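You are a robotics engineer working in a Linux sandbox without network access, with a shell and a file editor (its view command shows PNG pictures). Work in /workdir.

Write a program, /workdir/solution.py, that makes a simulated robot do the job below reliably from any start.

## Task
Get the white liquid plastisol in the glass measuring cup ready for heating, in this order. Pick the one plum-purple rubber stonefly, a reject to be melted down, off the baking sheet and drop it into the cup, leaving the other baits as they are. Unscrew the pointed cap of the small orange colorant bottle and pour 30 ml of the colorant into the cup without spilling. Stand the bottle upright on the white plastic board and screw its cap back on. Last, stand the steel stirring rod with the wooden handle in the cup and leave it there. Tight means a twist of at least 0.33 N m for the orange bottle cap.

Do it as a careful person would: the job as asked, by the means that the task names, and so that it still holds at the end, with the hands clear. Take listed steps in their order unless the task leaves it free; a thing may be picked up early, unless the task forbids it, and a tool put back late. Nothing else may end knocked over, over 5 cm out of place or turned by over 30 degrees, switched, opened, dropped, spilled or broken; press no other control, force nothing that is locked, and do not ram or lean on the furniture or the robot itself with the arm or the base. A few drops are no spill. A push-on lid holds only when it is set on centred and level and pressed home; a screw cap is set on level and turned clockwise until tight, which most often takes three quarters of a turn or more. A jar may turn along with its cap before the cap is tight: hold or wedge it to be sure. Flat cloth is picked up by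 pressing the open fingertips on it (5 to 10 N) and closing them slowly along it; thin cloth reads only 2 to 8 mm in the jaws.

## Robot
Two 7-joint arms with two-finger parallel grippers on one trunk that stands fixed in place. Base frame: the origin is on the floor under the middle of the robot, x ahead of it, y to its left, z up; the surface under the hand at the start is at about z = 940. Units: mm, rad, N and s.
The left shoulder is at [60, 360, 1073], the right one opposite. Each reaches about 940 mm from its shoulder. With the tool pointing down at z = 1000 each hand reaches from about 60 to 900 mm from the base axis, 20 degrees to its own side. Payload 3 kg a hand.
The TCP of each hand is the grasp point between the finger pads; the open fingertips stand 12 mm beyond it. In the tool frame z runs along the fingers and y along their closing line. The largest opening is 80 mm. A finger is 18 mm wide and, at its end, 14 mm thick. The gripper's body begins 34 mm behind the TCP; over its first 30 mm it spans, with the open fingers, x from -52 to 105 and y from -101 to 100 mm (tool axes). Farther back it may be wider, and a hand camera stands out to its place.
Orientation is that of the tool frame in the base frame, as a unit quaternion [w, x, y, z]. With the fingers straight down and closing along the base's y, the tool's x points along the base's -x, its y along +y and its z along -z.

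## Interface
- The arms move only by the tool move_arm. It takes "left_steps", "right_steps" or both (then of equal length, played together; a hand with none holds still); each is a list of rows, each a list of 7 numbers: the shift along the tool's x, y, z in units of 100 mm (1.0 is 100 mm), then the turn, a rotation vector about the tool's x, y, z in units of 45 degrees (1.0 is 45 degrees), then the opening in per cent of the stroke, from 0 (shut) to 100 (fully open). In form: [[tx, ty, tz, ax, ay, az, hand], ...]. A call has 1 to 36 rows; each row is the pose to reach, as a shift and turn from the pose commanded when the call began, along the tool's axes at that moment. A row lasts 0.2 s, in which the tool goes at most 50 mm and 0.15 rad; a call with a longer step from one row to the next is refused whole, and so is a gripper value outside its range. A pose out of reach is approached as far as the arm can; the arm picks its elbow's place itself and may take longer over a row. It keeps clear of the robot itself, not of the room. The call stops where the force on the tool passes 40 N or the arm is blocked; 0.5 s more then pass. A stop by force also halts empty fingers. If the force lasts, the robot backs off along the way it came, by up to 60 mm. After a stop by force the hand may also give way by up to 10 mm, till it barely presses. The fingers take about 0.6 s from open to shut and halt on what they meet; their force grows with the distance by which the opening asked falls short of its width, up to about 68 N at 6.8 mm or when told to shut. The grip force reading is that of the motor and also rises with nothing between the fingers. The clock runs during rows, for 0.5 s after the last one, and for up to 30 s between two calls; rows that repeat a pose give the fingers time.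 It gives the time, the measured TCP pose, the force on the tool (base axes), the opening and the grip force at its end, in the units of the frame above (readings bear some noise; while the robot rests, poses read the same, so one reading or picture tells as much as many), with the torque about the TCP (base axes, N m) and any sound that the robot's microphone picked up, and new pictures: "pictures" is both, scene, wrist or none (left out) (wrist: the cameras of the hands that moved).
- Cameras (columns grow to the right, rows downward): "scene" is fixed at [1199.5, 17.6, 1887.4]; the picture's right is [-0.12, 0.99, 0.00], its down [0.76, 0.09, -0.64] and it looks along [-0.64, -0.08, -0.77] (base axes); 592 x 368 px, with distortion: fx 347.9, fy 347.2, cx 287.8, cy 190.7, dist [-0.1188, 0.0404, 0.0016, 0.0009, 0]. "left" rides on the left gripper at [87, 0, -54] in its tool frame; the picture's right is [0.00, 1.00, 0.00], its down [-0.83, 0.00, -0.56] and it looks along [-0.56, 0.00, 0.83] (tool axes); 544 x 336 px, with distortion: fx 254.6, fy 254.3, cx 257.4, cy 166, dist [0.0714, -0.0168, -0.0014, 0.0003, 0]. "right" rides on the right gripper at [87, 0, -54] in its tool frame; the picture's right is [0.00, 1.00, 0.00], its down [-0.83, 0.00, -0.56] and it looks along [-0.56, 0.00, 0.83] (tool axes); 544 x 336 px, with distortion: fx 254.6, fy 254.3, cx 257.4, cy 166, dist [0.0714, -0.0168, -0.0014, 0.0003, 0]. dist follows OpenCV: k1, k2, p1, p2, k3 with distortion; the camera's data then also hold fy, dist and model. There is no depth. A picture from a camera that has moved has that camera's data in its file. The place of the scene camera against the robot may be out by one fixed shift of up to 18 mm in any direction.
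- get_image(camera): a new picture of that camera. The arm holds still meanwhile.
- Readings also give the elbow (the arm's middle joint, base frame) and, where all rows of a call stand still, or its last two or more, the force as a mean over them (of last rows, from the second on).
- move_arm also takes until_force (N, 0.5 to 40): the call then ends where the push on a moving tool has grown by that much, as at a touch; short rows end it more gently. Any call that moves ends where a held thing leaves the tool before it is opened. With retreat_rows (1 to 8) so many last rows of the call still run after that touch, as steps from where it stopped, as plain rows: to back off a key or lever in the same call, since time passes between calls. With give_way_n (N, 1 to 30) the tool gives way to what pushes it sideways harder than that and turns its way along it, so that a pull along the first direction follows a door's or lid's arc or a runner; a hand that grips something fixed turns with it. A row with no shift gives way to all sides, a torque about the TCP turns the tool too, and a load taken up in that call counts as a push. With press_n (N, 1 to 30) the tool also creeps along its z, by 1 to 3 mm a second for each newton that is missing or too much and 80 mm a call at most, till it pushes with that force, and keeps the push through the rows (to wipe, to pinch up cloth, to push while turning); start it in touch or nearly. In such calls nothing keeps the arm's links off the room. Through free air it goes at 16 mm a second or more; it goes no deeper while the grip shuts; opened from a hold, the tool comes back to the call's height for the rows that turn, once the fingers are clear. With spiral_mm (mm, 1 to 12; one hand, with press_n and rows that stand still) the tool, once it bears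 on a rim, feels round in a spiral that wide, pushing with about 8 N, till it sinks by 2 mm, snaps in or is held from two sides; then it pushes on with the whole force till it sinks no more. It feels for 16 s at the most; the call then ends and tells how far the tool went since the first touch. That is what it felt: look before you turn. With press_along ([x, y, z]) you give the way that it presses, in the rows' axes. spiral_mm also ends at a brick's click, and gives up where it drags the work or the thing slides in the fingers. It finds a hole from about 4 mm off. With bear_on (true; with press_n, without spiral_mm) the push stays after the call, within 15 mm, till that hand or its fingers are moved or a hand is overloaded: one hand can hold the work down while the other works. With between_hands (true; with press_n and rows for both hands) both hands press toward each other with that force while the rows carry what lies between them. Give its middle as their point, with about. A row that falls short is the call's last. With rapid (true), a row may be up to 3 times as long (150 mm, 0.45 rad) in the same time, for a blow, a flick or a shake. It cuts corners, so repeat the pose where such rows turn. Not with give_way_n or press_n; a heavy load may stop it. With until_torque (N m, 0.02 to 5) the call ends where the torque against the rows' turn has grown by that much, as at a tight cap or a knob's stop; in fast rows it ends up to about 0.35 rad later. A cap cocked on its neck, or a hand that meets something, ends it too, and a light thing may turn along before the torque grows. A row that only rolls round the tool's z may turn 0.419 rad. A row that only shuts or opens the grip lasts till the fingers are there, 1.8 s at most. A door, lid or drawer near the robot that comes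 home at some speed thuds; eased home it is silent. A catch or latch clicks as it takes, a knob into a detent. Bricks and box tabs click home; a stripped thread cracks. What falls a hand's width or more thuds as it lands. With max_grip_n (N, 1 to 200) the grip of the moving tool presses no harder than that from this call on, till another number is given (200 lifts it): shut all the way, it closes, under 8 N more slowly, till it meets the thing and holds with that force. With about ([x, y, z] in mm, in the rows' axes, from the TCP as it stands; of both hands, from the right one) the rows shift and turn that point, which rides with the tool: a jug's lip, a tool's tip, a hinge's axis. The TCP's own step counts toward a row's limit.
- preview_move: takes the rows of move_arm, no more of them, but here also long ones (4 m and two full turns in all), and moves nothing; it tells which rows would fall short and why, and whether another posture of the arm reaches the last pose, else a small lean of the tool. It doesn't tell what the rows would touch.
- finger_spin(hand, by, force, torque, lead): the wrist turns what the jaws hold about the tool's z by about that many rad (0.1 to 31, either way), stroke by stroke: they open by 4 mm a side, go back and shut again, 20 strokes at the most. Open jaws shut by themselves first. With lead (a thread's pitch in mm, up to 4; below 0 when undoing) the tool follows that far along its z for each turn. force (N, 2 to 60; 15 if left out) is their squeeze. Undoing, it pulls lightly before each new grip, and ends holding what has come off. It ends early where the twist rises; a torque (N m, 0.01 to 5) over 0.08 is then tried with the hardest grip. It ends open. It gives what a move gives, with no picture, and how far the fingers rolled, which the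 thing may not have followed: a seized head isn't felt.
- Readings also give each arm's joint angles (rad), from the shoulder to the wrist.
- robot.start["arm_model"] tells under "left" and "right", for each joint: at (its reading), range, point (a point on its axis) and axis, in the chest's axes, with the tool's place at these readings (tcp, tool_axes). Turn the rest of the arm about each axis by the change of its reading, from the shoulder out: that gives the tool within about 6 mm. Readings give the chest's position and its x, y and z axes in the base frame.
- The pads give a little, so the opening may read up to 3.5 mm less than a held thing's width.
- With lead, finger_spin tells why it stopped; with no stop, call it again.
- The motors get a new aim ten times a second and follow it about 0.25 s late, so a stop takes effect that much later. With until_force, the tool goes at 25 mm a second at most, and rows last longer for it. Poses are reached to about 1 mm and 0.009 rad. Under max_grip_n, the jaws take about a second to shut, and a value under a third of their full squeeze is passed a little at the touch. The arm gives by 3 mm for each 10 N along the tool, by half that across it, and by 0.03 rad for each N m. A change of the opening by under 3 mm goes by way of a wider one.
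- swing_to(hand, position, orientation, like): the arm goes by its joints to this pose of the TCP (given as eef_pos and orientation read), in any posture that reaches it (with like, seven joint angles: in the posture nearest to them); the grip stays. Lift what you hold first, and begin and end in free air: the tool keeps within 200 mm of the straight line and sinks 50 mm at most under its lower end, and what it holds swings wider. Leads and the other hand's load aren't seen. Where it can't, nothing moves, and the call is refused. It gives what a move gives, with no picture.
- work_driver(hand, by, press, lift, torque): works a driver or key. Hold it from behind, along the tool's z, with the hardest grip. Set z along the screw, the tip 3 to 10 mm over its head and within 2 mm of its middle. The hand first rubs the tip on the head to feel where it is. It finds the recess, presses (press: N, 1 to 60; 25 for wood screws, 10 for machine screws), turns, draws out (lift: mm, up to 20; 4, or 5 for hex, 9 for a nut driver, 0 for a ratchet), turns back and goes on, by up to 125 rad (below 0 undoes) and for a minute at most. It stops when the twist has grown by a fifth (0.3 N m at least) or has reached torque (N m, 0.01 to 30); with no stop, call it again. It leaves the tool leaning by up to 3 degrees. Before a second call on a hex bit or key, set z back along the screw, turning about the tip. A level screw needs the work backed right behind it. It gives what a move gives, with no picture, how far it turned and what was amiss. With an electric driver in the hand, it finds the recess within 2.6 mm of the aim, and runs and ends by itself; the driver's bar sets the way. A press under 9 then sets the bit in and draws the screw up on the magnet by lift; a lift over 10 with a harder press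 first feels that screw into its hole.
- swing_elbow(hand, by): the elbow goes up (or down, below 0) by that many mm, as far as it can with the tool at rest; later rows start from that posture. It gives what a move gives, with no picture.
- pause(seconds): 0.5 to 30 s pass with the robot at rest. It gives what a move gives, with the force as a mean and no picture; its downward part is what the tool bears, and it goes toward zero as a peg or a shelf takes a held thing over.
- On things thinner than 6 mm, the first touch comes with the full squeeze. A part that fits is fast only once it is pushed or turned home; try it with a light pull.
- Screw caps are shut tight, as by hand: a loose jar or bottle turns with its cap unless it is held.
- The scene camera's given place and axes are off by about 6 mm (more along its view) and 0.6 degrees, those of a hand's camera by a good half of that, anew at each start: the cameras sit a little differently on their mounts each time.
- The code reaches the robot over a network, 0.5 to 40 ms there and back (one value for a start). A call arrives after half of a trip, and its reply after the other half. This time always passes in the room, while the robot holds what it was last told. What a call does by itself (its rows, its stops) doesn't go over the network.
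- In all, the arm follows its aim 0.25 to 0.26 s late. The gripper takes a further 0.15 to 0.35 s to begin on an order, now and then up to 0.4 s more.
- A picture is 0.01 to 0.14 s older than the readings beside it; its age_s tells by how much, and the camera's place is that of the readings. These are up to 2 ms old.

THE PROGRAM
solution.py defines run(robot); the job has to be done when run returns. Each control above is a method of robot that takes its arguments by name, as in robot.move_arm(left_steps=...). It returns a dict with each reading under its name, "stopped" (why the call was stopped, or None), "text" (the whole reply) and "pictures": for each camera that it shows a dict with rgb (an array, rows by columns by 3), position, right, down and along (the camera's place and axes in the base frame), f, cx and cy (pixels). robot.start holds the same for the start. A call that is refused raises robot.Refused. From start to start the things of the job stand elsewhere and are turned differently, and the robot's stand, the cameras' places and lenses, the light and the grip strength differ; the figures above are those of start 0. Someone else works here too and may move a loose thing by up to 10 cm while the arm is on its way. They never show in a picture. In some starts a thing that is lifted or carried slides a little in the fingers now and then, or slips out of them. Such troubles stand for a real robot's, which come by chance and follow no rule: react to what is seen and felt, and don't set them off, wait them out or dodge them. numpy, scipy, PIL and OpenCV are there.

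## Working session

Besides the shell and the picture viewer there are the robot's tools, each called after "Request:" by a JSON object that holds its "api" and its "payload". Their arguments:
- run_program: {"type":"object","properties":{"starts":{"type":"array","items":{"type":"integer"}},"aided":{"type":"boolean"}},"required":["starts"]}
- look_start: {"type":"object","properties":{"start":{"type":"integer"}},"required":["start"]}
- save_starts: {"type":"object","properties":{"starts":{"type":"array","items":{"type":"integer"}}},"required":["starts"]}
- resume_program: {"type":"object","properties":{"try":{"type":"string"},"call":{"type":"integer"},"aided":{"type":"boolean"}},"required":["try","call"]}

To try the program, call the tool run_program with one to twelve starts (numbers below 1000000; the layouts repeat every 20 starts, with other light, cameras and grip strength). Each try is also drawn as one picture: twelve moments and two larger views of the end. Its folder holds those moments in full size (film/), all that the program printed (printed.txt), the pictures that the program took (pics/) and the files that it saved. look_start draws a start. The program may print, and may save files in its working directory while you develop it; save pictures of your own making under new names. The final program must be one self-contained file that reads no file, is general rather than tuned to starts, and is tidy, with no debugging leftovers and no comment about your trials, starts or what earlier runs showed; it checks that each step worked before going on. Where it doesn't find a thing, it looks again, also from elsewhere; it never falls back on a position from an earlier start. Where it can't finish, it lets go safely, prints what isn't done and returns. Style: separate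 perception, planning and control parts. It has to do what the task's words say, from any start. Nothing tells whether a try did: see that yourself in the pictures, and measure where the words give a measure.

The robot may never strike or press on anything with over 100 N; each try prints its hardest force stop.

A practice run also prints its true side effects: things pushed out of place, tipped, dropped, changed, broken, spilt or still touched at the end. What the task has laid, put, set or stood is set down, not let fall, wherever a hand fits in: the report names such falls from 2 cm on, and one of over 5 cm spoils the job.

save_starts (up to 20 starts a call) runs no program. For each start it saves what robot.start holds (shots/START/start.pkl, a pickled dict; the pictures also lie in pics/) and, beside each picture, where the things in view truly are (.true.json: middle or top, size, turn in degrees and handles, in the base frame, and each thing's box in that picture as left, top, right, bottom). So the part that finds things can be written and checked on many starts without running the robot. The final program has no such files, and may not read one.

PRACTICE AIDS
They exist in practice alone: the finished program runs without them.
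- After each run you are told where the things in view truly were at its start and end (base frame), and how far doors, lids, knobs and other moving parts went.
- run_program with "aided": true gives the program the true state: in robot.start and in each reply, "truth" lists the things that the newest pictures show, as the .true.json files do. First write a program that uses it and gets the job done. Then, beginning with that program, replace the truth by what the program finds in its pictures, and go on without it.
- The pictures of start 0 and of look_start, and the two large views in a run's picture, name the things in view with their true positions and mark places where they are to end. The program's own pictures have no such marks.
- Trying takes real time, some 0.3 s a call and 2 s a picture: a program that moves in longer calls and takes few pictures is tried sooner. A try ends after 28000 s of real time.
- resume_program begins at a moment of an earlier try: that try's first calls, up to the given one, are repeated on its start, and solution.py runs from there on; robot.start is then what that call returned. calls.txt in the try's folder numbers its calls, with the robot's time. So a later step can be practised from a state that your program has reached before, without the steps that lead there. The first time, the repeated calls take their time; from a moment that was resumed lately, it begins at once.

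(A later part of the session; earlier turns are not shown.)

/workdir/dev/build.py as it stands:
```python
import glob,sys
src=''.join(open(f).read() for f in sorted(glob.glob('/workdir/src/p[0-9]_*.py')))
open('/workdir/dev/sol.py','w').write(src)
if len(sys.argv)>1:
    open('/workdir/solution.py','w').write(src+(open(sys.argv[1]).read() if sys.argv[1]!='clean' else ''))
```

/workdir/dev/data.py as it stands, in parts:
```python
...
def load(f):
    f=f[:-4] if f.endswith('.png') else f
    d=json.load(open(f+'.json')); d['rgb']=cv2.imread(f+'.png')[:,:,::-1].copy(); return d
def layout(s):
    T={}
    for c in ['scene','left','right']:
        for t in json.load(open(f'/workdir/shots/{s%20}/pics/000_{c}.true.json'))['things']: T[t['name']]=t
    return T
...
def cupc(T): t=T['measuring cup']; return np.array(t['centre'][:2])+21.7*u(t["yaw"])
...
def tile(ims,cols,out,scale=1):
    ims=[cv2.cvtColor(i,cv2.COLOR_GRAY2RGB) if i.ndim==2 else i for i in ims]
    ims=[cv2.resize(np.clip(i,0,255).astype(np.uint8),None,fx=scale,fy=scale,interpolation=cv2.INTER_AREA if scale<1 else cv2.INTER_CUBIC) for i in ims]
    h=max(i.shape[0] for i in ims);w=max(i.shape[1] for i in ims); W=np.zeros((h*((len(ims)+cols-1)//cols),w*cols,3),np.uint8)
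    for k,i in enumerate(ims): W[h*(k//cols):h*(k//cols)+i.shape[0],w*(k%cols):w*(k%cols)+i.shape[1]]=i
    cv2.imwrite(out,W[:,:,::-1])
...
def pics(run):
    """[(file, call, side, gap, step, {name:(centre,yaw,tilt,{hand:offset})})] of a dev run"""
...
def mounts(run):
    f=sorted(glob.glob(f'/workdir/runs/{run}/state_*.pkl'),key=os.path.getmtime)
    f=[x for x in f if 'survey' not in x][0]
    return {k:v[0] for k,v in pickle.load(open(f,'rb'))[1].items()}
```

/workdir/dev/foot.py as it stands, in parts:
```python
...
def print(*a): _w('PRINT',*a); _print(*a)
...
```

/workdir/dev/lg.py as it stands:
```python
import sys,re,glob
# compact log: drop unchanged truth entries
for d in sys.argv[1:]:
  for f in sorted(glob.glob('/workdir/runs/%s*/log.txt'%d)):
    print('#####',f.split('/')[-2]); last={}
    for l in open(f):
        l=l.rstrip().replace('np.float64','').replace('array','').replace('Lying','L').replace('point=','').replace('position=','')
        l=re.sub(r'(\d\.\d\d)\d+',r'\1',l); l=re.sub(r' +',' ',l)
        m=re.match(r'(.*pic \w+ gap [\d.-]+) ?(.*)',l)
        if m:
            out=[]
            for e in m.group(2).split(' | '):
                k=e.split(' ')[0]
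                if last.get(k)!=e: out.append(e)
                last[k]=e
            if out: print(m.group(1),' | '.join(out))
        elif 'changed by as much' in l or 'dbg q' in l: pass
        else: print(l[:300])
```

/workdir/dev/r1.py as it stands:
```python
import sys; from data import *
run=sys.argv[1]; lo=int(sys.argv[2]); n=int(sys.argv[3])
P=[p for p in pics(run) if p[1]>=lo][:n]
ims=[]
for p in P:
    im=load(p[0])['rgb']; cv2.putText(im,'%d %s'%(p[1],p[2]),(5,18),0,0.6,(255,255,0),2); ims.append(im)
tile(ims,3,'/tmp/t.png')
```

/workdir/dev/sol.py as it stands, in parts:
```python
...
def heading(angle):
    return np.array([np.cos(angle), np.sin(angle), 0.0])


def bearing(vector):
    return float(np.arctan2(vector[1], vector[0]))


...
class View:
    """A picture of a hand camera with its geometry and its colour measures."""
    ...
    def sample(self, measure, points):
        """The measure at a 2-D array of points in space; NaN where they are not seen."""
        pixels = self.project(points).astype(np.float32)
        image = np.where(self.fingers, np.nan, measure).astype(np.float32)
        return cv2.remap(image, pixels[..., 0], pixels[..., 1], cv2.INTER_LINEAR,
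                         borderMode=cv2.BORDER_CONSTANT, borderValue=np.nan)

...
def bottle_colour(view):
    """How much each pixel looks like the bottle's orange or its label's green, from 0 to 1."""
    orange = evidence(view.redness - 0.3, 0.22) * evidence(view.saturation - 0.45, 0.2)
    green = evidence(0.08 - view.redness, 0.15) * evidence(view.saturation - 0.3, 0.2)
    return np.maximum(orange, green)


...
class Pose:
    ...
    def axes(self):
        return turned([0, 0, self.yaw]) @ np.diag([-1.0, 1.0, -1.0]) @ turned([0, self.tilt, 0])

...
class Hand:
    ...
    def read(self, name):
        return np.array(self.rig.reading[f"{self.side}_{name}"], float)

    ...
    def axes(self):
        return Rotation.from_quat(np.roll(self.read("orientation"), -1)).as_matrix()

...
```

View /tmp/a.png

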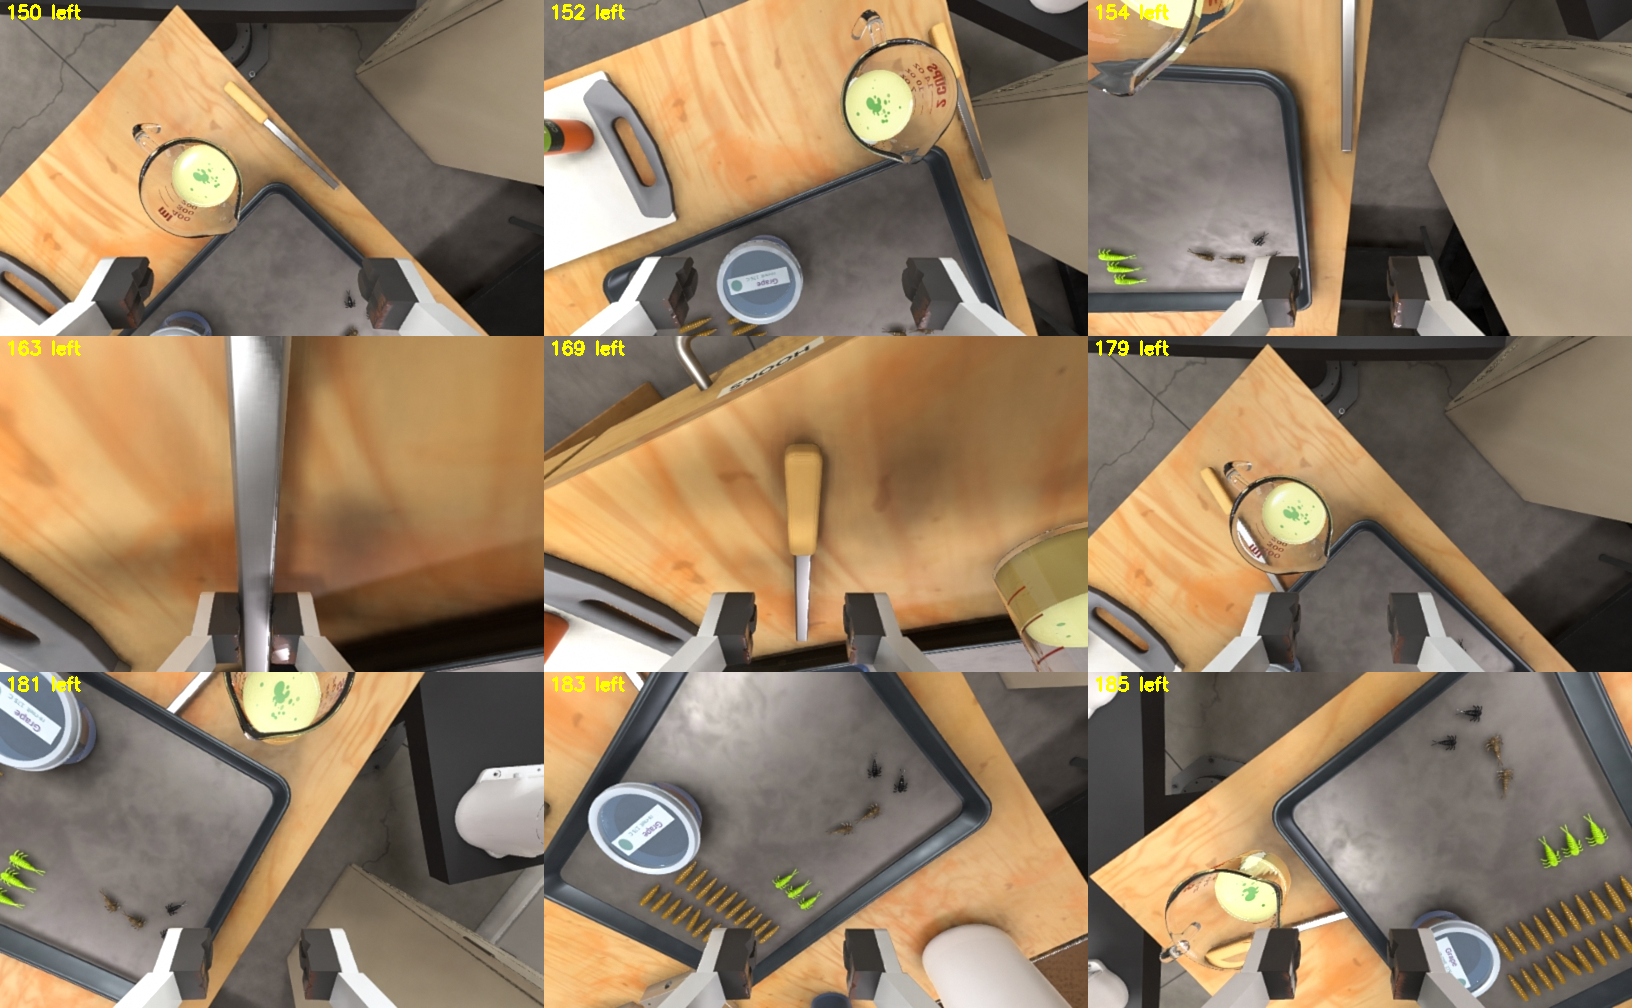

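View /tmp/b.png

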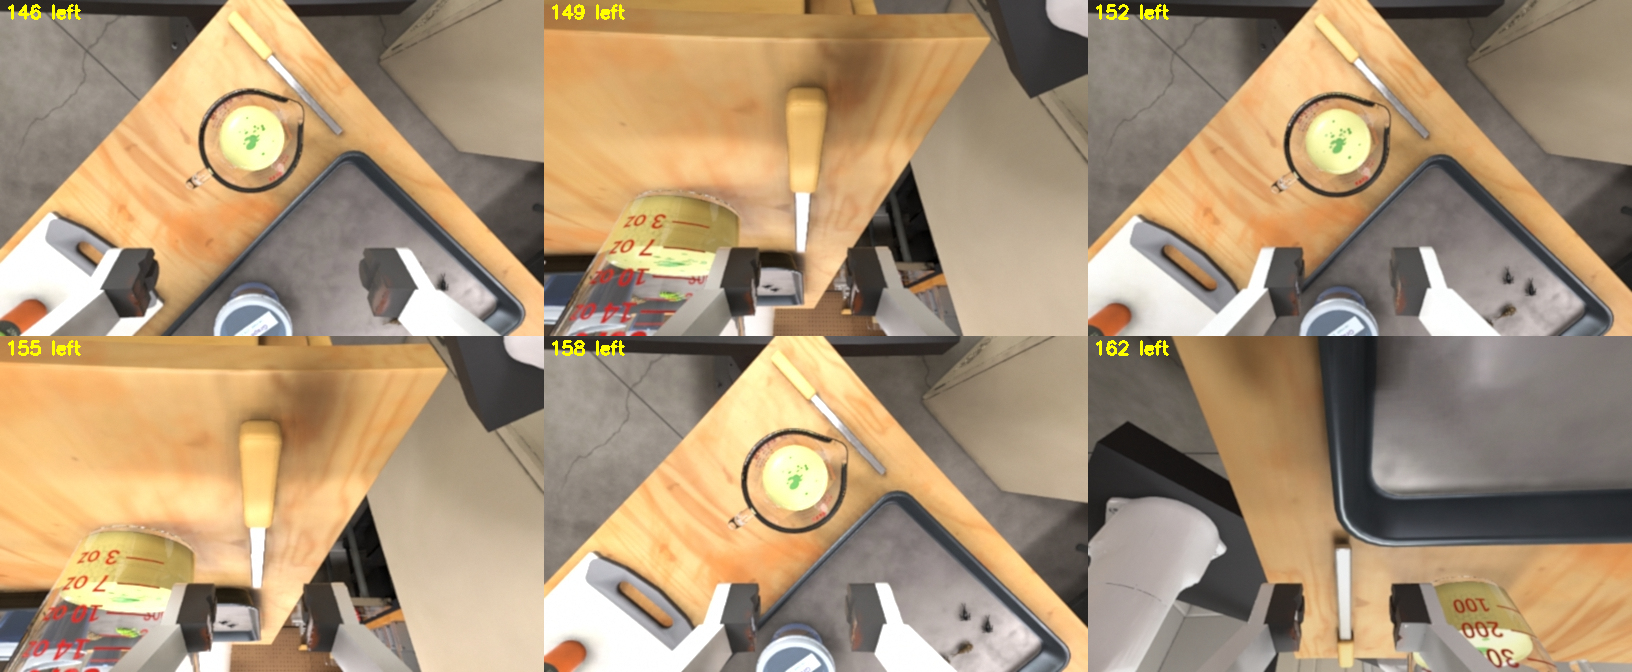

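```bash
cd /workdir && for s in 110 111; do python3 dev/lg.py 021_start$s | sed -n '/stand_rod/,$p' | cut -c1-220; done; grep -h "Trying again\|Not done" runs/0{15,16,17,18,19,20,21}*/log.txt | sed 's/.*PRINT//' | sort | uniq -c; grep -c elbow runs/021*/log.txt; grep -h "  elbow" runs/021*/log.txt | head
```

```text
[144 636s 2832] === step stand_rod
[146 637s 2847] pic left gap 80.1 bottle [ 684 -246 1014] y-135 t0 | cap [ 684 -246 1091] y144 t0
[146 637s 2851] rod? L(([345.79, 79. , 951. ]), yaw=0.77) 2.05
[146 637s 2851] rod L(([345.79, 79. , 951. ]), yaw=0.77) None
[148 644s 2921] shift (Pose(([434.95, 166.62, 955. ]), yaw=(0.77), tilt=0.0), Pose(([628.29, -32.74, 955. ]), yaw=(1.04), tilt=0.0), L(([ 565.79, -141. , 951. ]), yaw=(1.04)))
[156 656s 3043] steel gap 10.8
[159 662s 3102] pic left gap 10.8 rod [ 583 -109 973] y60 t0 l[87.6 -0.5 8.3]
[162 667s 3151] rod L(([ 565.79, -141. , 951. ]), yaw=(1.04)) RodPlan(side='left', grip=Pose(([ 544.79, -177.37, 955. ]), yaw=(1.04), tilt=(-0.13)), yaw=(0.90))
[165 671s 3188] pic left gap 34.0 rod [556 -54 948] y65 t0
[165 671s 3189] rod close L(([ 528.95, -152.03, 951. ]), yaw=0.48) 0.82
[165 671s 3189] PRINT Trying again: the rod is no longer where it was.
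[168 676s 3243] pic left gap 34.0 rod [548 -38 948] y65 t0
[168 676s 3246] rod? L(([531.64, -71.53, 951. ]), yaw=1.16) 2.12
[168 676s 3247] rod L(([531.64, -71.53, 951. ]), yaw=1.16) RodPlan(side='left', grip=Pose(([ 510.9 , -119.21, 955. ]), yaw=(1.16), tilt=(-0.0)), yaw=(0.90))
[171 685s 3310] rod close L(([534.97, -69.18, 951. ]), yaw=1.15) 2.68
[175 692s 3355] rod gap 17.3
[176 692s 3356] pic left gap 17.3 rod [549 -38 948] y66 t0 l[-83.1 -0.5 7. ]
[178 695s 3374] pic left gap 17.3 rod [ 549 -37 1189] y66 t0 l[-82.7 -0.9 6.8]
[181 700s 3410] pic left gap 17.3 rod [ 405 -4 1178] y51 t74 l[-83.3 0.5 7.3]
[183 706s 3455] rod down [ 0.19 1.39 -13.41]
[184 706s 3457] pic left gap 17.3 rod [ 402 -7 1043] y52 t58 l[-82.7 0. 7.6]
[188 710s 3482] pic left gap 34.3 rod [ 405 -10 1035] y48 t51
[192 716s 3508] PRINT Done.
[144 644s 1664] === step stand_rod
[146 646s 1668] pic left gap 80.1 bottle [ 647 -205 1014] y155 t0 | cap [ 647 -205 1091] y-118 t0
[146 646s 1673] rod? L(([360.39, 228.61, 951. ]), yaw=0.67) 2.76
[146 646s 1673] rod L(([360.39, 228.61, 951. ]), yaw=0.67) None
[148 652s 1687] shift (Pose(([411.26, 269.08, 955. ]), yaw=(0.67), tilt=0.0), Pose(([561.47, -49.15, 955. ]), yaw=(0.34), tilt=0.0), L(([500.39, -71.39, 951. ]), yaw=(0.34)))
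[156 664s 1711] steel gap 10.9
[159 670s 1728] pic left gap 10.9 rod [529 -61 973] y20 t0 l[31.2 0.2 7.1]
[162 676s 1739] rod L(([500.39, -71.39, 951. ]), yaw=(0.34)) RodPlan(side='left', grip=Pose(([460.92, -85.75, 955. ]), yaw=(0.34), tilt=(-0.13)), yaw=(0.13))
[165 679s 1745] pic left gap 34.0 rod [533 -59 948] y20 t0 l[-66.9 1.5 76.2]
[165 679s 1746] rod close L(([501.88, -68.18, 951. ]), yaw=0.34) 2.79
[171 688s 1763] rod gap 0.0
[172 689s 1765] PRINT Trying again: the fingers have not got the rod's handle.
[175 693s 1773] pic left gap 34.2 rod [477 29 948] y30 t0
[175 693s 1778] rod? L(([446.45, 11.23, 951. ]), yaw=0.54) 1.97
[175 693s 1778] rod L(([446.45, 11.23, 951. ]), yaw=0.54) None
[177 699s 1792] shift (Pose(([553.03, 76.54, 955. ]), yaw=(0.54), tilt=0.0), Pose(([588.95, 19.48, 955. ]), yaw=(1.04), tilt=0.0), L(([526.45, -88.77, 951. ]), yaw=(1.04)))
[183 708s 1812] steel gap 10.7
[186 713s 1824] pic left gap 10.7 rod [543 -56 972] y60 t0 l[90.2 -0.4 7.9]
[189 718s 1835] rod L(([526.45, -88.77, 951. ]), yaw=(1.04)) RodPlan(side='left', grip=Pose(([ 505.45, -125.15, 955. ]), yaw=(1.04), tilt=(-0.13)), yaw=(0.13))
[192 721s 1843] pic left gap 34.0 rod [543 -60 948] y60 t0 l[-65.1 1.2 76.1]
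[192 721s 1844] rod close L(([527.7 , -86.61, 951. ]), yaw=1.03) 2.85
[196 728s 1858] rod gap 17.2
[197 728s 1859] pic left gap 17.2 rod [543 -60 948] y60 t0 l[-70.8 0.1 17.1]
[199 730s 1868] pic left gap 17.0 rod [ 542 -61 1183] y60 t3 l[-69.9 0.1 21.9]
[202 736s 1883] pic left gap 17.0 rod [ 367 96 1180] y8 t77 l[-70. 0.3 21.9]
[204 742s 1947] rod down [ 1.29 -0.57 -11.1 ]
[205 742s 1949] pic left gap 17.3 rod [ 362 93 1046] y8 t61 l[-69.7 -0.4 22.1]
[209 746s 2008] pic left gap 33.9 rod [ 366 94 1035] y6 t51
[213 751s 2019] PRINT Done.
      3  Not done: finding the things; dropping the stonefly into the cup; unscrewing the cap; pouring the colorant; standing the bottle on the board; screwing the cap on; standing the rod in the cup. Reason: move_arm was refused: 100.25 is not a number from 0 to 100.
      1  Not done: screwing the cap on; standing the rod in the cup. Reason: the left hand ended 88 mm short (stopped in row 14 (left hand): the arm was blocked (forearm on something outside); the commanded pose is now the measured one).
      1  Not done: standing the rod in the cup. Reason: the fingers came down on something.
      1  Not done: standing the rod in the cup. Reason: the fingers have not got the rod's handle.
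      2  Not done: standing the rod in the cup. Reason: the rod is no longer where it was.
      1  Not done: standing the rod in the cup. Reason: the rod is not to be seen.
      1  Not done: unscrewing the cap; pouring the colorant; standing the bottle on the board; screwing the cap on; standing the rod in the cup. Reason: the bottle cannot be made out steadily.
      2  Trying again: the bottle cannot be made out steadily.
      1  Trying again: the bottle is not to be seen.
      4  Trying again: the fingers came down on something.
      3  Trying again: the fingers have not got the rod's handle.
     13  Trying again: the rod is no longer where it was.
      3  Trying again: the rod is not to be seen.
runs/021_start104/log.txt:0
runs/021_start106/log.txt:0
runs/021_start107/log.txt:0
runs/021_start109/log.txt:0
runs/021_start110/log.txt:0
runs/021_start111/log.txt:0
runs/021_start112/log.txt:0
runs/021_start113/log.txt:0
runs/021_start114/log.txt:0
runs/021_start115/log.txt:0
runs/021_start116/log.txt:0
runs/021_start117/log.txt:0
```

```bash
cd /workdir && for d in runs/0{15,18,21}*; do echo -n "$(basename $d) "; grep -h "fly gap" $d/log.txt | sed 's/.*fly gap//' | tr '\n' ';'; grep -c "Trying" $d/log.txt; done
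```

```text
015_start101  6.2 6.2;0
015_start102  6.0 6.0;0
015_start103 0
015_start104  6.1 6.1;4
015_start105  6.4 6.4;0
015_start106 0
015_start108  6.0 6.0;0
015_start110  6.4 6.4;4
015_start111 0
015_start112  6.2 6.2;3
015_start118  6.2 6.2;0
015_start119  6.3 6.3;4
018_start103 0
018_start104 0
018_start106 0
018_start107 0
018_start109 0
018_start111 0
018_start112 0
018_start113 0
018_start114 0
018_start115 0
018_start116 0
018_start117 0
021_start104  6.3 6.3;4
021_start106  6.3 6.2;0
021_start107  6.2 6.2;0
021_start109  6.1 6.1;0
021_start110  6.2 6.2;1
021_start111  6.1 6.1;1
021_start112  6.5 6.5;0
021_start113  5.8 5.9;0
021_start114  6.1 6.1;4
021_start115  6.1 6.1;0
021_start116  6.6 6.7;0
021_start117  6.0 6.0;0
```

```bash
cd /workdir/dev && cat > r2.py <<'E'
from data import *
for d in sorted(glob.glob('/workdir/runs/0[12][015689]_*')):
    run=os.path.basename(d)
    if run<'015': continue
    try: P=pics(run)
    except Exception as e: print(run,'err',e); continue
    b=[];c=[];r=[];f=[];bc=[]
    for fl,n,side,gap,step,T in P:
        if 'bottle' in T and 'l' in T['bottle'][3] and abs(T['bottle'][3]['l'][2])<30 and step in('open_bottle','pour','stand_bottle'): b.append(T['bottle'][3]['l'])
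        if 'cap' in T and 'r' in T['cap'][3] and abs(T['cap'][3]['r'][2])<20: c.append(T['cap'][3]['r'])
        if 'rod' in T and side=='left' and 14<gap<20 and 'l' in T['rod'][3]: r.append(T['rod'][3]['l'])
        if 'fly' in T and side=='left' and 3<gap<9 and 'l' in T['fly'][3]: f.append(T['fly'][3]['l'])
    s=lambda a: np.ptp(a,axis=0).round(1) if len(a) else None
    print(run,'bottle',s(b),'cap',s(c),'rod',s(r),'fly',s(f), f[-1] if f else '')
E
python3 r2.py; python3 r1.py 021_start110 171 6; cp /tmp/t.png /tmp/a.png
```

```text
015_start101 bottle [0.5 0.2 1.9] cap [1.1 1.  4.7] rod [0.7 0.3 6.6] fly [0.2 0.3 0.5] [-7.   0.3 10.1]
015_start102 bottle [0.8 0.8 1.3] cap [2.8 0.8 5.4] rod [0.9 0.3 0.4] fly [0.6 0.7 0.5] [-5.3 -0.3  7.2]
015_start103 bottle None cap None rod None fly None 
015_start104 bottle [0.9 1.5 2.3] cap [2.1 0.8 4. ] rod None fly [0.3 1.  0.2] [-7.  -0.2  6.8]
015_start105 bottle [1.  0.5 0.8] cap [2.1 0.8 5.8] rod [0.6 0.8 0.6] fly [0.2 0.7 0.2] [-6.7 -0.6  5.9]
015_start106 bottle None cap None rod None fly None 
015_start108 bottle [0.4 0.4 3.1] cap [2.  0.9 1.1] rod [0.7 0.7 1. ] fly [0.5 0.2 0.5] [-4.5  0.1  6.1]
015_start110 bottle [0.4 0.8 0.9] cap [1.6 1.  5.2] rod None fly [0.4 0.5 0.8] [-7.7  0.4  9.7]
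015_start111 bottle None cap None rod None fly None 
015_start112 bottle None cap None rod None fly [0.1 0.6 0.9] [-8.7  0.3  9.5]
015_start118 bottle [1.  1.3 6.6] cap [3.4 0.8 2.6] rod None fly [0.4 0.8 0.2] [-7.6  0.3  9.9]
015_start119 bottle [0.6 0.7 4.8] cap [1.6 0.9 1.3] rod None fly [0.3 0.7 0.3] [-5.6  0.1  7.1]
016_start118 bottle [0.2 0.9 0.3] cap [0.  0.1 0. ] rod None fly None 
018_start103 err (1, 0)
018_start104 err (1, 0)
018_start106 err (1, 0)
018_start107 err (1, 0)
018_start109 err (1, 0)
018_start111 err (1, 0)
018_start112 err (1, 0)
018_start113 err (1, 0)
018_start114 err (1, 0)
018_start115 err (1, 0)
018_start116 err (1, 0)
018_start117 err (1, 0)
019_start103 bottle [0.9 0.9 0.8] cap [2.9 1.  1.8] rod [0.6 0.7 3.7] fly [0.8 0.3 0.2] [-4.4  0.2  8.3]
020_start103 err (8, 7)
021_start104 bottle [1.1 1.5 0.6] cap [2.4 1.1 1.4] rod None fly [0.4 0.2 0.8] [-6.   0.   6.9]
021_start106 bottle [0.7 0.9 0.7] cap [2.8 1.2 1.4] rod [1.  0.4 0.5] fly [0.5 0.5 0.6] [-6.3 -0.3  6.6]
021_start107 bottle [0.5 1.2 1.5] cap [1.2 0.9 1.9] rod [0.8 0.6 0.7] fly [0.2 0.2 0.6] [-3.5 -0.   9.8]
021_start109 bottle [0.5 1.  0.8] cap [3.3 1.2 1.8] rod [0.5 1.  0.3] fly [0.4 0.4 0.2] [-6.5 -0.3  8.8]
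021_start110 bottle [1.  1.1 1.6] cap [2.8 1.3 2.1] rod [0.6 1.4 0.8] fly [1.2 0.1 0.7] [-4.3  0.1  9.2]
021_start111 bottle [0.9 0.7 1.6] cap [1.6 1.1 1.4] rod [1.1 0.7 5. ] fly [0.3 0.1 0.4] [-6.3  0.1  8. ]
021_start112 bottle [1.2 0.7 1.2] cap [1.7 1.1 2.1] rod [0.8 0.3 0.5] fly [0.4 1.1 1. ] [-7.6  0.1  9.5]
021_start113 bottle [0.8 1.1 1.6] cap [1.9 1.5 3.4] rod [0.1 0.6 0.3] fly [0.3 0.2 0.5] [-1.3  0.3 10.3]
021_start114 bottle [1.  0.9 1. ] cap [1.8 0.6 1.8] rod None fly [0.4 0.4 1.2] [-3.1 -0.1 10.1]
021_start115 bottle [1.  3.1 3.8] cap [1.4 1.2 0.9] rod [0.2 0.7 1.2] fly [0.3 0.1 0.5] [-5.1 -0.3  8.3]
021_start116 bottle [0.4 0.8 0.9] cap [1.3 1.1 3.1] rod [0.6 0.7 0.7] fly [0.5 1.  0.3] [-5.9 -0.3  7.1]
021_start117 bottle [0.7 1.4 1.8] cap [2.4 0.9 2.5] rod [1.6 0.5 6.7] fly [0.8 0.1 0.5] [-5.5 -0.2  8.4]
```

View /tmp/a.png

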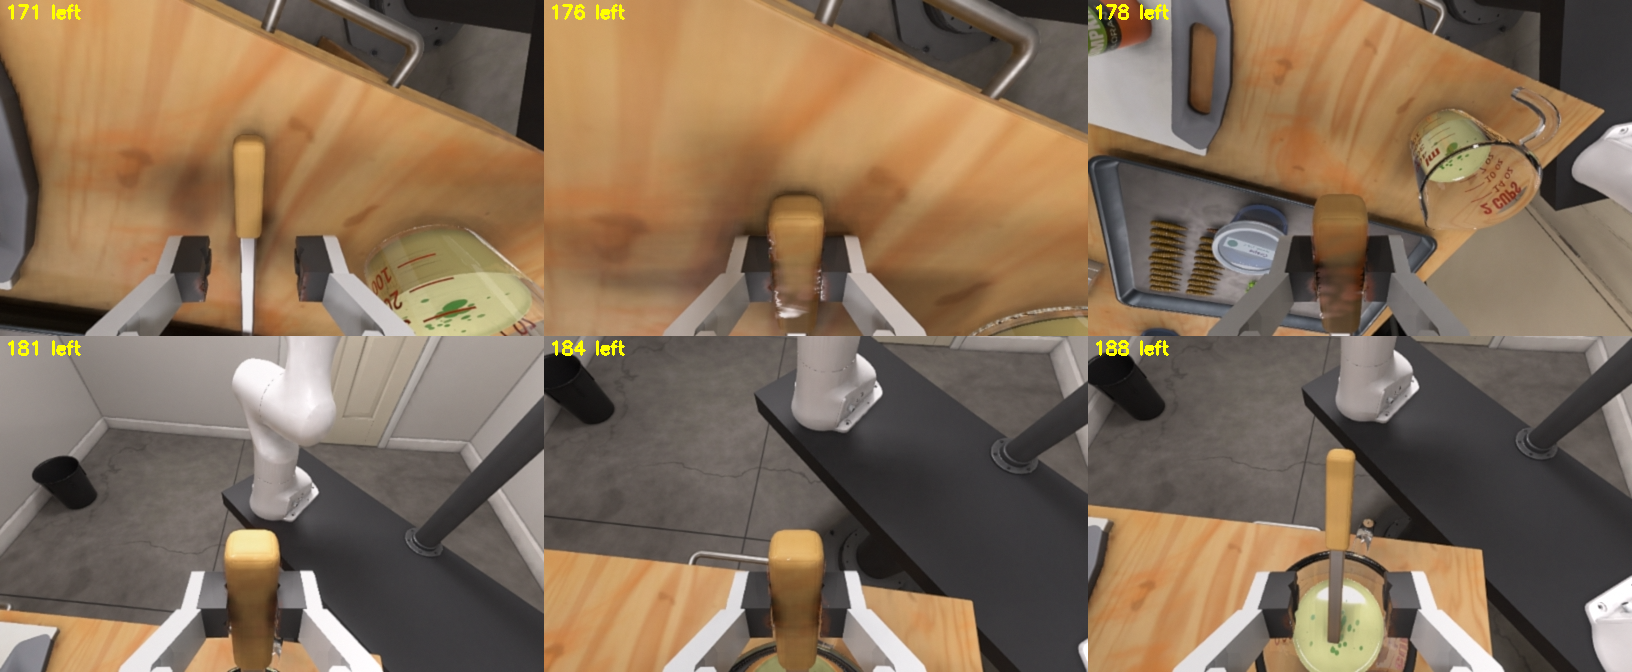

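```bash
cd /workdir/dev && cat k11.py; python3 build.py; python3 k11.py; python3 r1.py 021_start114 86 4; cp /tmp/t.png /tmp/a.png; python3 lg.py 015_start112 | sed -n '/open_bottle/,$p' | cut -c1-200 | head -30
```

```text
import sys; sys.path.insert(0,'/workdir/dev')
import sol,numpy as np,time
from sol import *
from data import *
np.set_printoptions(precision=2,suppress=True)
sol.DEBUG=lambda *a:0
ims=[];rows=[]
for d in sorted(glob.glob('/workdir/runs/021_*')):
    run=os.path.basename(d); M=mounts(run); L=open(d+'/log.txt').read()
    W=[float(x) for x in re.findall(r'\] W \[.*\] ([\d.]+)',L)]
    P=[p for p in pics(run) if p[4]=='pour'][1:3]
    c=np.r_[cupc(layout(int(run[9:]))),940]
    out=[]
    for f,n,side,gap,step,T in P:
        v=View(load(f),gap,M[side]); ims.append(load(f)['rgb'][:130,170:350])
        # edge of liquid on plane z=977, upper half
        px=v.project(c+37*UP); up=v.axes[:,1]*-1; a0=bearing(up)
        A=a0+np.radians(np.arange(-85,86,3.)); R=np.arange(34,52,0.1)
        G=c+37*UP+R[None,:,None]*np.array([heading(a) for a in A])[:,None]
        S=v.sample(np.log(v.rgb[...,1]+5),G); g=-ndimage.gaussian_filter1d(np.nan_to_num(S,nan=5),5,axis=1,order=1)
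        r=R[g.argmax(1)]; ok=np.isfinite(S).all(1)&(g.max(1)>0.003)
        X=np.c_[np.ones(len(A)),np.cos(A),np.sin(A)][ok]
        fit=least_squares(lambda p:X@p-r[ok],[42,0,0],loss='cauchy',f_scale=0.2)
        out.append((fit.x,r,v.origin[2]-977,ok))
    ok=out[0][3]&out[1][3]; dr=(out[1][1]-out[0][1]); side=np.abs(np.arange(-85,86,3.))>55
    print(run,'g %.1f'%((1089.7-W[1])/9.81),out[0][0],out[1][0],'H %.0f'%out[0][2],'dr side %.2f'%np.median(dr[ok&side]))
tile(ims,6,'/workdir/dev/o.png',1.4)
021_start104 g 30.6 [43.46  1.02 -0.58] [45.38  1.3  -0.16] H 205 dr side 0.65
021_start106 g 23.9 [43.43  2.51  2.73] [44.89  2.46  2.63] H 208 dr side 1.50
021_start107 g 15.9 [43.25  0.6  -1.24] [44.24  0.41 -1.6 ] H 204 dr side 1.10
021_start109 g 26.8 [43.29 -0.17  0.52] [44.73 -0.28  0.57] H 215 dr side 1.45
021_start110 g 23.8 [43.75 -1.52 -0.88] [45.18 -1.17 -0.86] H 211 dr side 1.10
021_start111 g 36.0 [42.93  2.61  2.36] [44.71  2.53  2.59] H 206 dr side 1.70
021_start112 g 16.3 [43.64 -0.7   0.52] [44.41 -1.05  0.68] H 216 dr side 0.80
021_start113 g 28.5 [43.6  -0.23  0.69] [45.16 -0.37  0.8 ] H 205 dr side 1.25
021_start114 g 32.9 [42.91 -0.42 -1.96] [45.09  0.05 -1.28] H 206 dr side 1.75
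021_start115 g 16.4 [43.41  0.82  1.66] [44.5   1.07  2.18] H 215 dr side 0.85
021_start116 g 26.1 [43.47  2.25  1.43] [45.26  2.54  1.85] H 208 dr side 1.50
021_start117 g 15.8 [43.23  1.02  1.75] [44.22  0.34  1.24] H 205 dr side 1.30
[39 60s 83] === step open_bottle
[43 68s 93] stand L(([ 738.79, -196.05, 951. ]), yaw=(2.35)) Stand(pose=Pose(([ 650.4 , -199.58, 1008. ]), yaw=(-3.37), tilt=1.57), joints=([ 0.89, 0.69, -0.04, 1.58, -2.29, 0.89, -0.6 ]))
[47 79s 104] pic right gap 47.8 cap [ 378 76 1080] y151 t0 r[ 6.3 -24.4 46.6]
[47 79s 104] bottle None
[51 87s 112] pic right gap 47.8 cap [ 378 76 1080] y151 t0
[53 90s 116] pic right gap 47.8 cap [ 378 76 1080] y151 t0 r[-7.8 24.4 45.6]
[53 90s 116] bottle None
[56 93s 121] pic right gap 47.8 cap [ 378 76 1080] y151 t0
[59 101s 129] pic right gap 47.8 cap [ 378 76 1080] y151 t0 r[ 4.6 -26.8 47.4]
[59 101s 129] bottle None
[63 109s 139] pic right gap 47.8 cap [ 378 76 1080] y151 t0
[65 112s 143] pic right gap 47.8 cap [ 378 76 1080] y151 t0 r[-5.8 26.9 49. ]
[65 112s 143] bottle None
[68 115s 148] pic right gap 47.8 cap [ 378 76 1080] y151 t0
[70 120s 153] pic right gap 47.8 cap [ 378 76 1080] y151 t0 r[-26.7 -5.1 46.3]
[70 120s 153] bottle None
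[73 125s 159] pic right gap 47.8 cap [ 378 76 1080] y151 t0
[73 125s 159] PRINT Trying again: the bottle cannot be made out steadily.
[76 133s 167] pic right gap 47.8 cap [ 378 76 1080] y151 t0 r[ 5. -23.4 46.8]
[76 133s 168] bottle None
[80 141s 177] pic right gap 47.8 cap [ 378 76 1080] y151 t0
[82 143s 181] pic right gap 47.8 cap [ 378 76 1080] y151 t0 r[-7.5 25.6 49.4]
[82 143s 181] bottle None
[85 147s 186] pic right gap 47.8 cap [ 378 76 1080] y151 t0
[88 154s 194] pic right gap 47.8 cap [ 378 76 1080] y151 t0 r[ 7.5 -25.2 45.3]
[88 154s 194] bottle None
[92 162s 205] pic right gap 47.8 cap [ 378 76 1080] y151 t0
[98 173s 220] PRINT Trying again: the bottle is not to be seen.
[102 183s 231] pic right gap 47.8 cap [ 378 76 1080] y151 t0 r[ 3.8 -24.6 46. ]
[102 183s 231] bottle None
```

View /tmp/a.png

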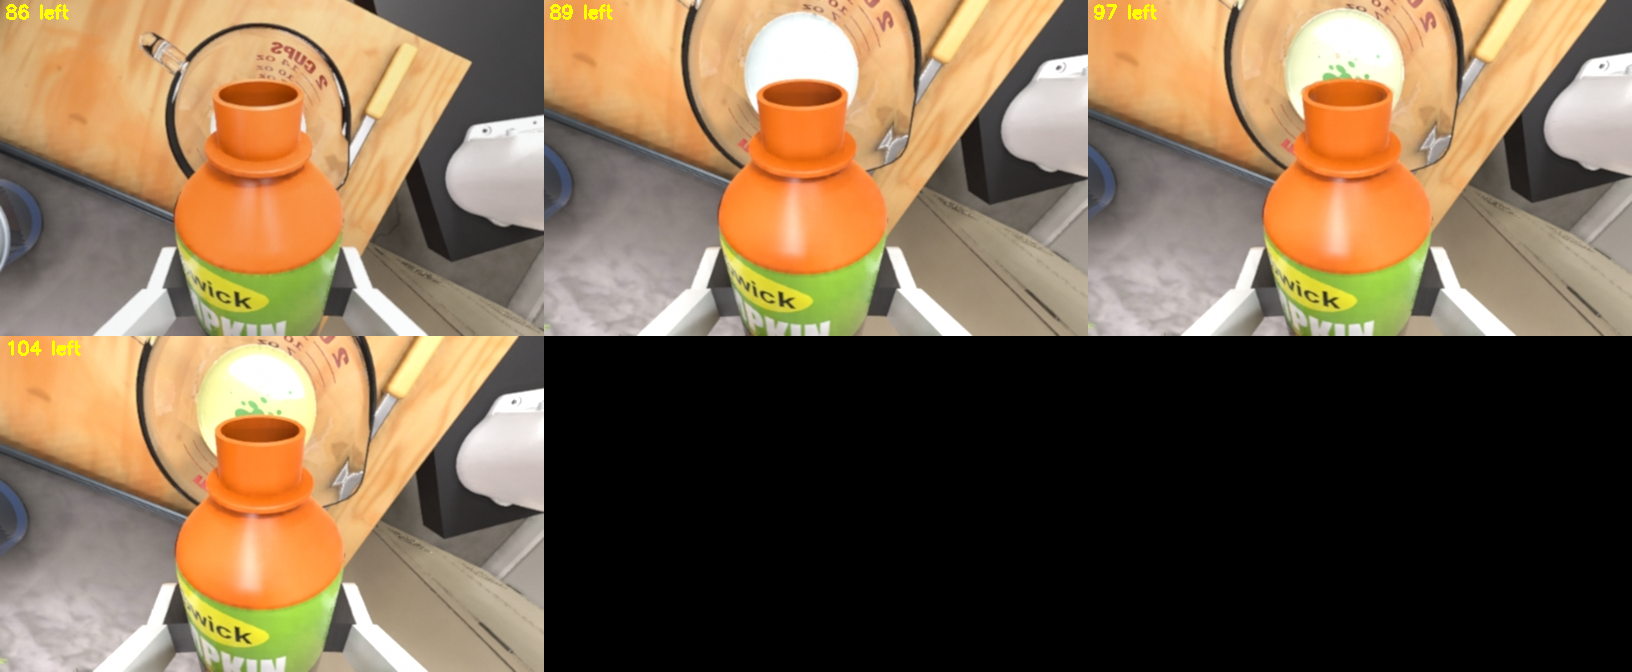

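```bash
cd /workdir/dev && cat > k12.py <<'E'
import sys; sys.path.insert(0,'/workdir/dev')
import sol,numpy as np,time
from sol import *
from data import *
np.set_printoptions(precision=2,suppress=True)
sol.DEBUG=lambda *a:0
rows=[];ims=[]
def disc(v,c,z=37):
    a0=bearing(-v.axes[:,1]); A=a0+np.radians(np.arange(-105,106,2.)); H=np.array([heading(a) for a in A])
    x=np.array([44.,0,0]); 
    for half in (5,3,2.5):
        R=x[0]+np.linspace(-half,half,41)
        G=c+[x[1],x[2],z]+R[None,:,None]*H[:,None]
        S=np.stack([v.sample(v.rgb[...,k],G) for k in range(3)],-1)
        i,o=S[:,:4].mean(1),S[:,-4:].mean(1); d=i-o
        cov=np.einsum('ijk,ik->ij',S-o[:,None],d)/(d**2).sum(1)[:,None]
        r=R[0]+np.trapezoid(cov,R,axis=1)
        ok=np.isfinite(r)&(d.sum(1)>60)&(v.sample(bottle_colour(v),G).max(1)<0.9)&(o[:,0]-o[:,1]<70)
        X=np.c_[np.ones(len(A)),H[:,:2]][ok]
        fit=least_squares(lambda p:X@p-r[ok],[x[0],0,0],loss='cauchy',f_scale=0.15)
        x=np.r_[fit.x[0],x[1:]+fit.x[1:]]
    ims.append(np.nan_to_num(cv2.resize(S,None,fx=2,fy=2)))
    return x,np.median(np.abs(fit.fun)),ok.sum()
for d in sorted(glob.glob('/workdir/runs/021_*')):
    run=os.path.basename(d); M=mounts(run); L=open(d+'/log.txt').read()
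    W=[float(x) for x in re.findall(r'\] W \[.*\] ([\d.]+)',L)]
    P=[p for p in pics(run) if p[4]=='pour'][1:4]
    c=np.r_[cupc(layout(int(run[9:]))),940]
    out=[disc(View(load(f),gap,M[side]),c) for f,n,side,gap,step,T in P]
    g=(1089.7-W[1])/9.81
    print(run,re.findall(r'POURED (\d+ \d+)',L),'g %.1f'%g,*[(o[0],round(o[1],2),int(o[2])) for o in out],'dr %.2f %.2f'%(out[1][0][0]-out[0][0][0],out[2][0][0]-out[0][0][0]))
    rows.append((g,out[1][0][0]-out[0][0][0],out[2][0][0]-out[0][0][0]))
rows=np.array(rows); y=rows[:,1:].mean(1); p=np.polyfit(rows[:,0],y,1); print(p,(y-np.polyval(p,rows[:,0]))/p[0],np.std((y-np.polyval(p,rows[:,0]))/p[0]))
tile(ims,18,'/tmp/a.png')
E
python3 k12.py | sed 's/array//g; s/np.float64//g'
```

```text
021_start104 ['102 7'] g 30.6 (([43.68,  1.33, -0.33]), (0.1), 103) (([44.72,  1.  , -0.33]), (0.12), 105) (([44.84,  0.99, -0.52]), (0.14), 99) dr 1.04 1.16
021_start106 ['96 9'] g 23.9 (([43.36,  2.43,  2.83]), (0.06), 102) (([44.69,  2.47,  2.97]), (0.17), 100) (([44.71,  2.24,  2.6 ]), (0.15), 101) dr 1.33 1.35
021_start107 ['110 1'] g 15.9 (([43.09,  0.59, -1.26]), (0.05), 73) (([43.81,  0.28, -1.44]), (0.16), 77) (([44.5 ,  0.42, -0.56]), (0.13), 86) dr 0.72 1.42
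021_start109 ['110 4'] g 26.8 (([43.04, -0.24,  0.4 ]), (0.08), 106) (([44.51, -0.39,  0.46]), (0.14), 106) (([44.52, -0.44,  0.44]), (0.18), 106) dr 1.47 1.48
021_start110 ['110 4'] g 23.8 (([43.6 , -1.53, -0.85]), (0.05), 102) (([44.1 , -1.83, -0.79]), (0.12), 102) (([44.25, -1.91,  0.23]), (0.39), 82) dr 0.51 0.65
021_start111 ['96 16'] g 36.0 (([43.14,  2.94,  2.64]), (0.1), 104) (([44.55,  2.07,  2.45]), (0.23), 82) (([44.81,  2.36,  2.32]), (0.15), 83) dr 1.40 1.66
021_start112 ['102 3'] g 16.3 (([43.37, -0.57,  0.69]), (0.08), 105) (([43.85, -0.81,  0.91]), (0.07), 99) (([44.17, -1.  ,  0.77]), (0.06), 94) dr 0.49 0.80
021_start113 ['96 9'] g 28.5 (([43.44, -0.27,  0.74]), (0.11), 93) (([43.91, -1.37, -0.07]), (0.23), 84) (([44.23, -1.16,  0.32]), (0.21), 80) dr 0.47 0.79
021_start114 ['96 16'] g 32.9 (([42.82, -0.44, -1.91]), (0.07), 106) (([44.34, -0.44, -1.32]), (0.11), 106) (([44.42, -0.59, -1.3 ]), (0.12), 96) dr 1.52 1.60
021_start115 ['102 3'] g 16.4 (([43.17,  0.75,  1.54]), (0.07), 106) (([43.82,  0.8 ,  1.86]), (0.08), 106) (([44.11,  0.93,  1.69]), (0.08), 102) dr 0.65 0.94
021_start116 ['102 7'] g 26.1 (([43.16,  2.05,  1.27]), (0.1), 106) (([44.67,  2.36,  1.66]), (0.12), 102) (([44.83,  2.12,  1.15]), (0.14), 93) dr 1.51 1.66
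021_start117 ['110 1'] g 15.8 (([43.06,  0.93,  1.63]), (0.09), 88) (([43.77,  0.13,  1.28]), (0.12), 82) (([43.57,  0.  ,  0.89]), (0.2), 82) dr 0.71 0.51
[0.04 0.2 ] [ -5.52   7.89   8.29   8.68 -13.15   1.16  -3.92 -16.47   4.93   0.08
  12.4   -4.4 ] 8.636806554032352
```

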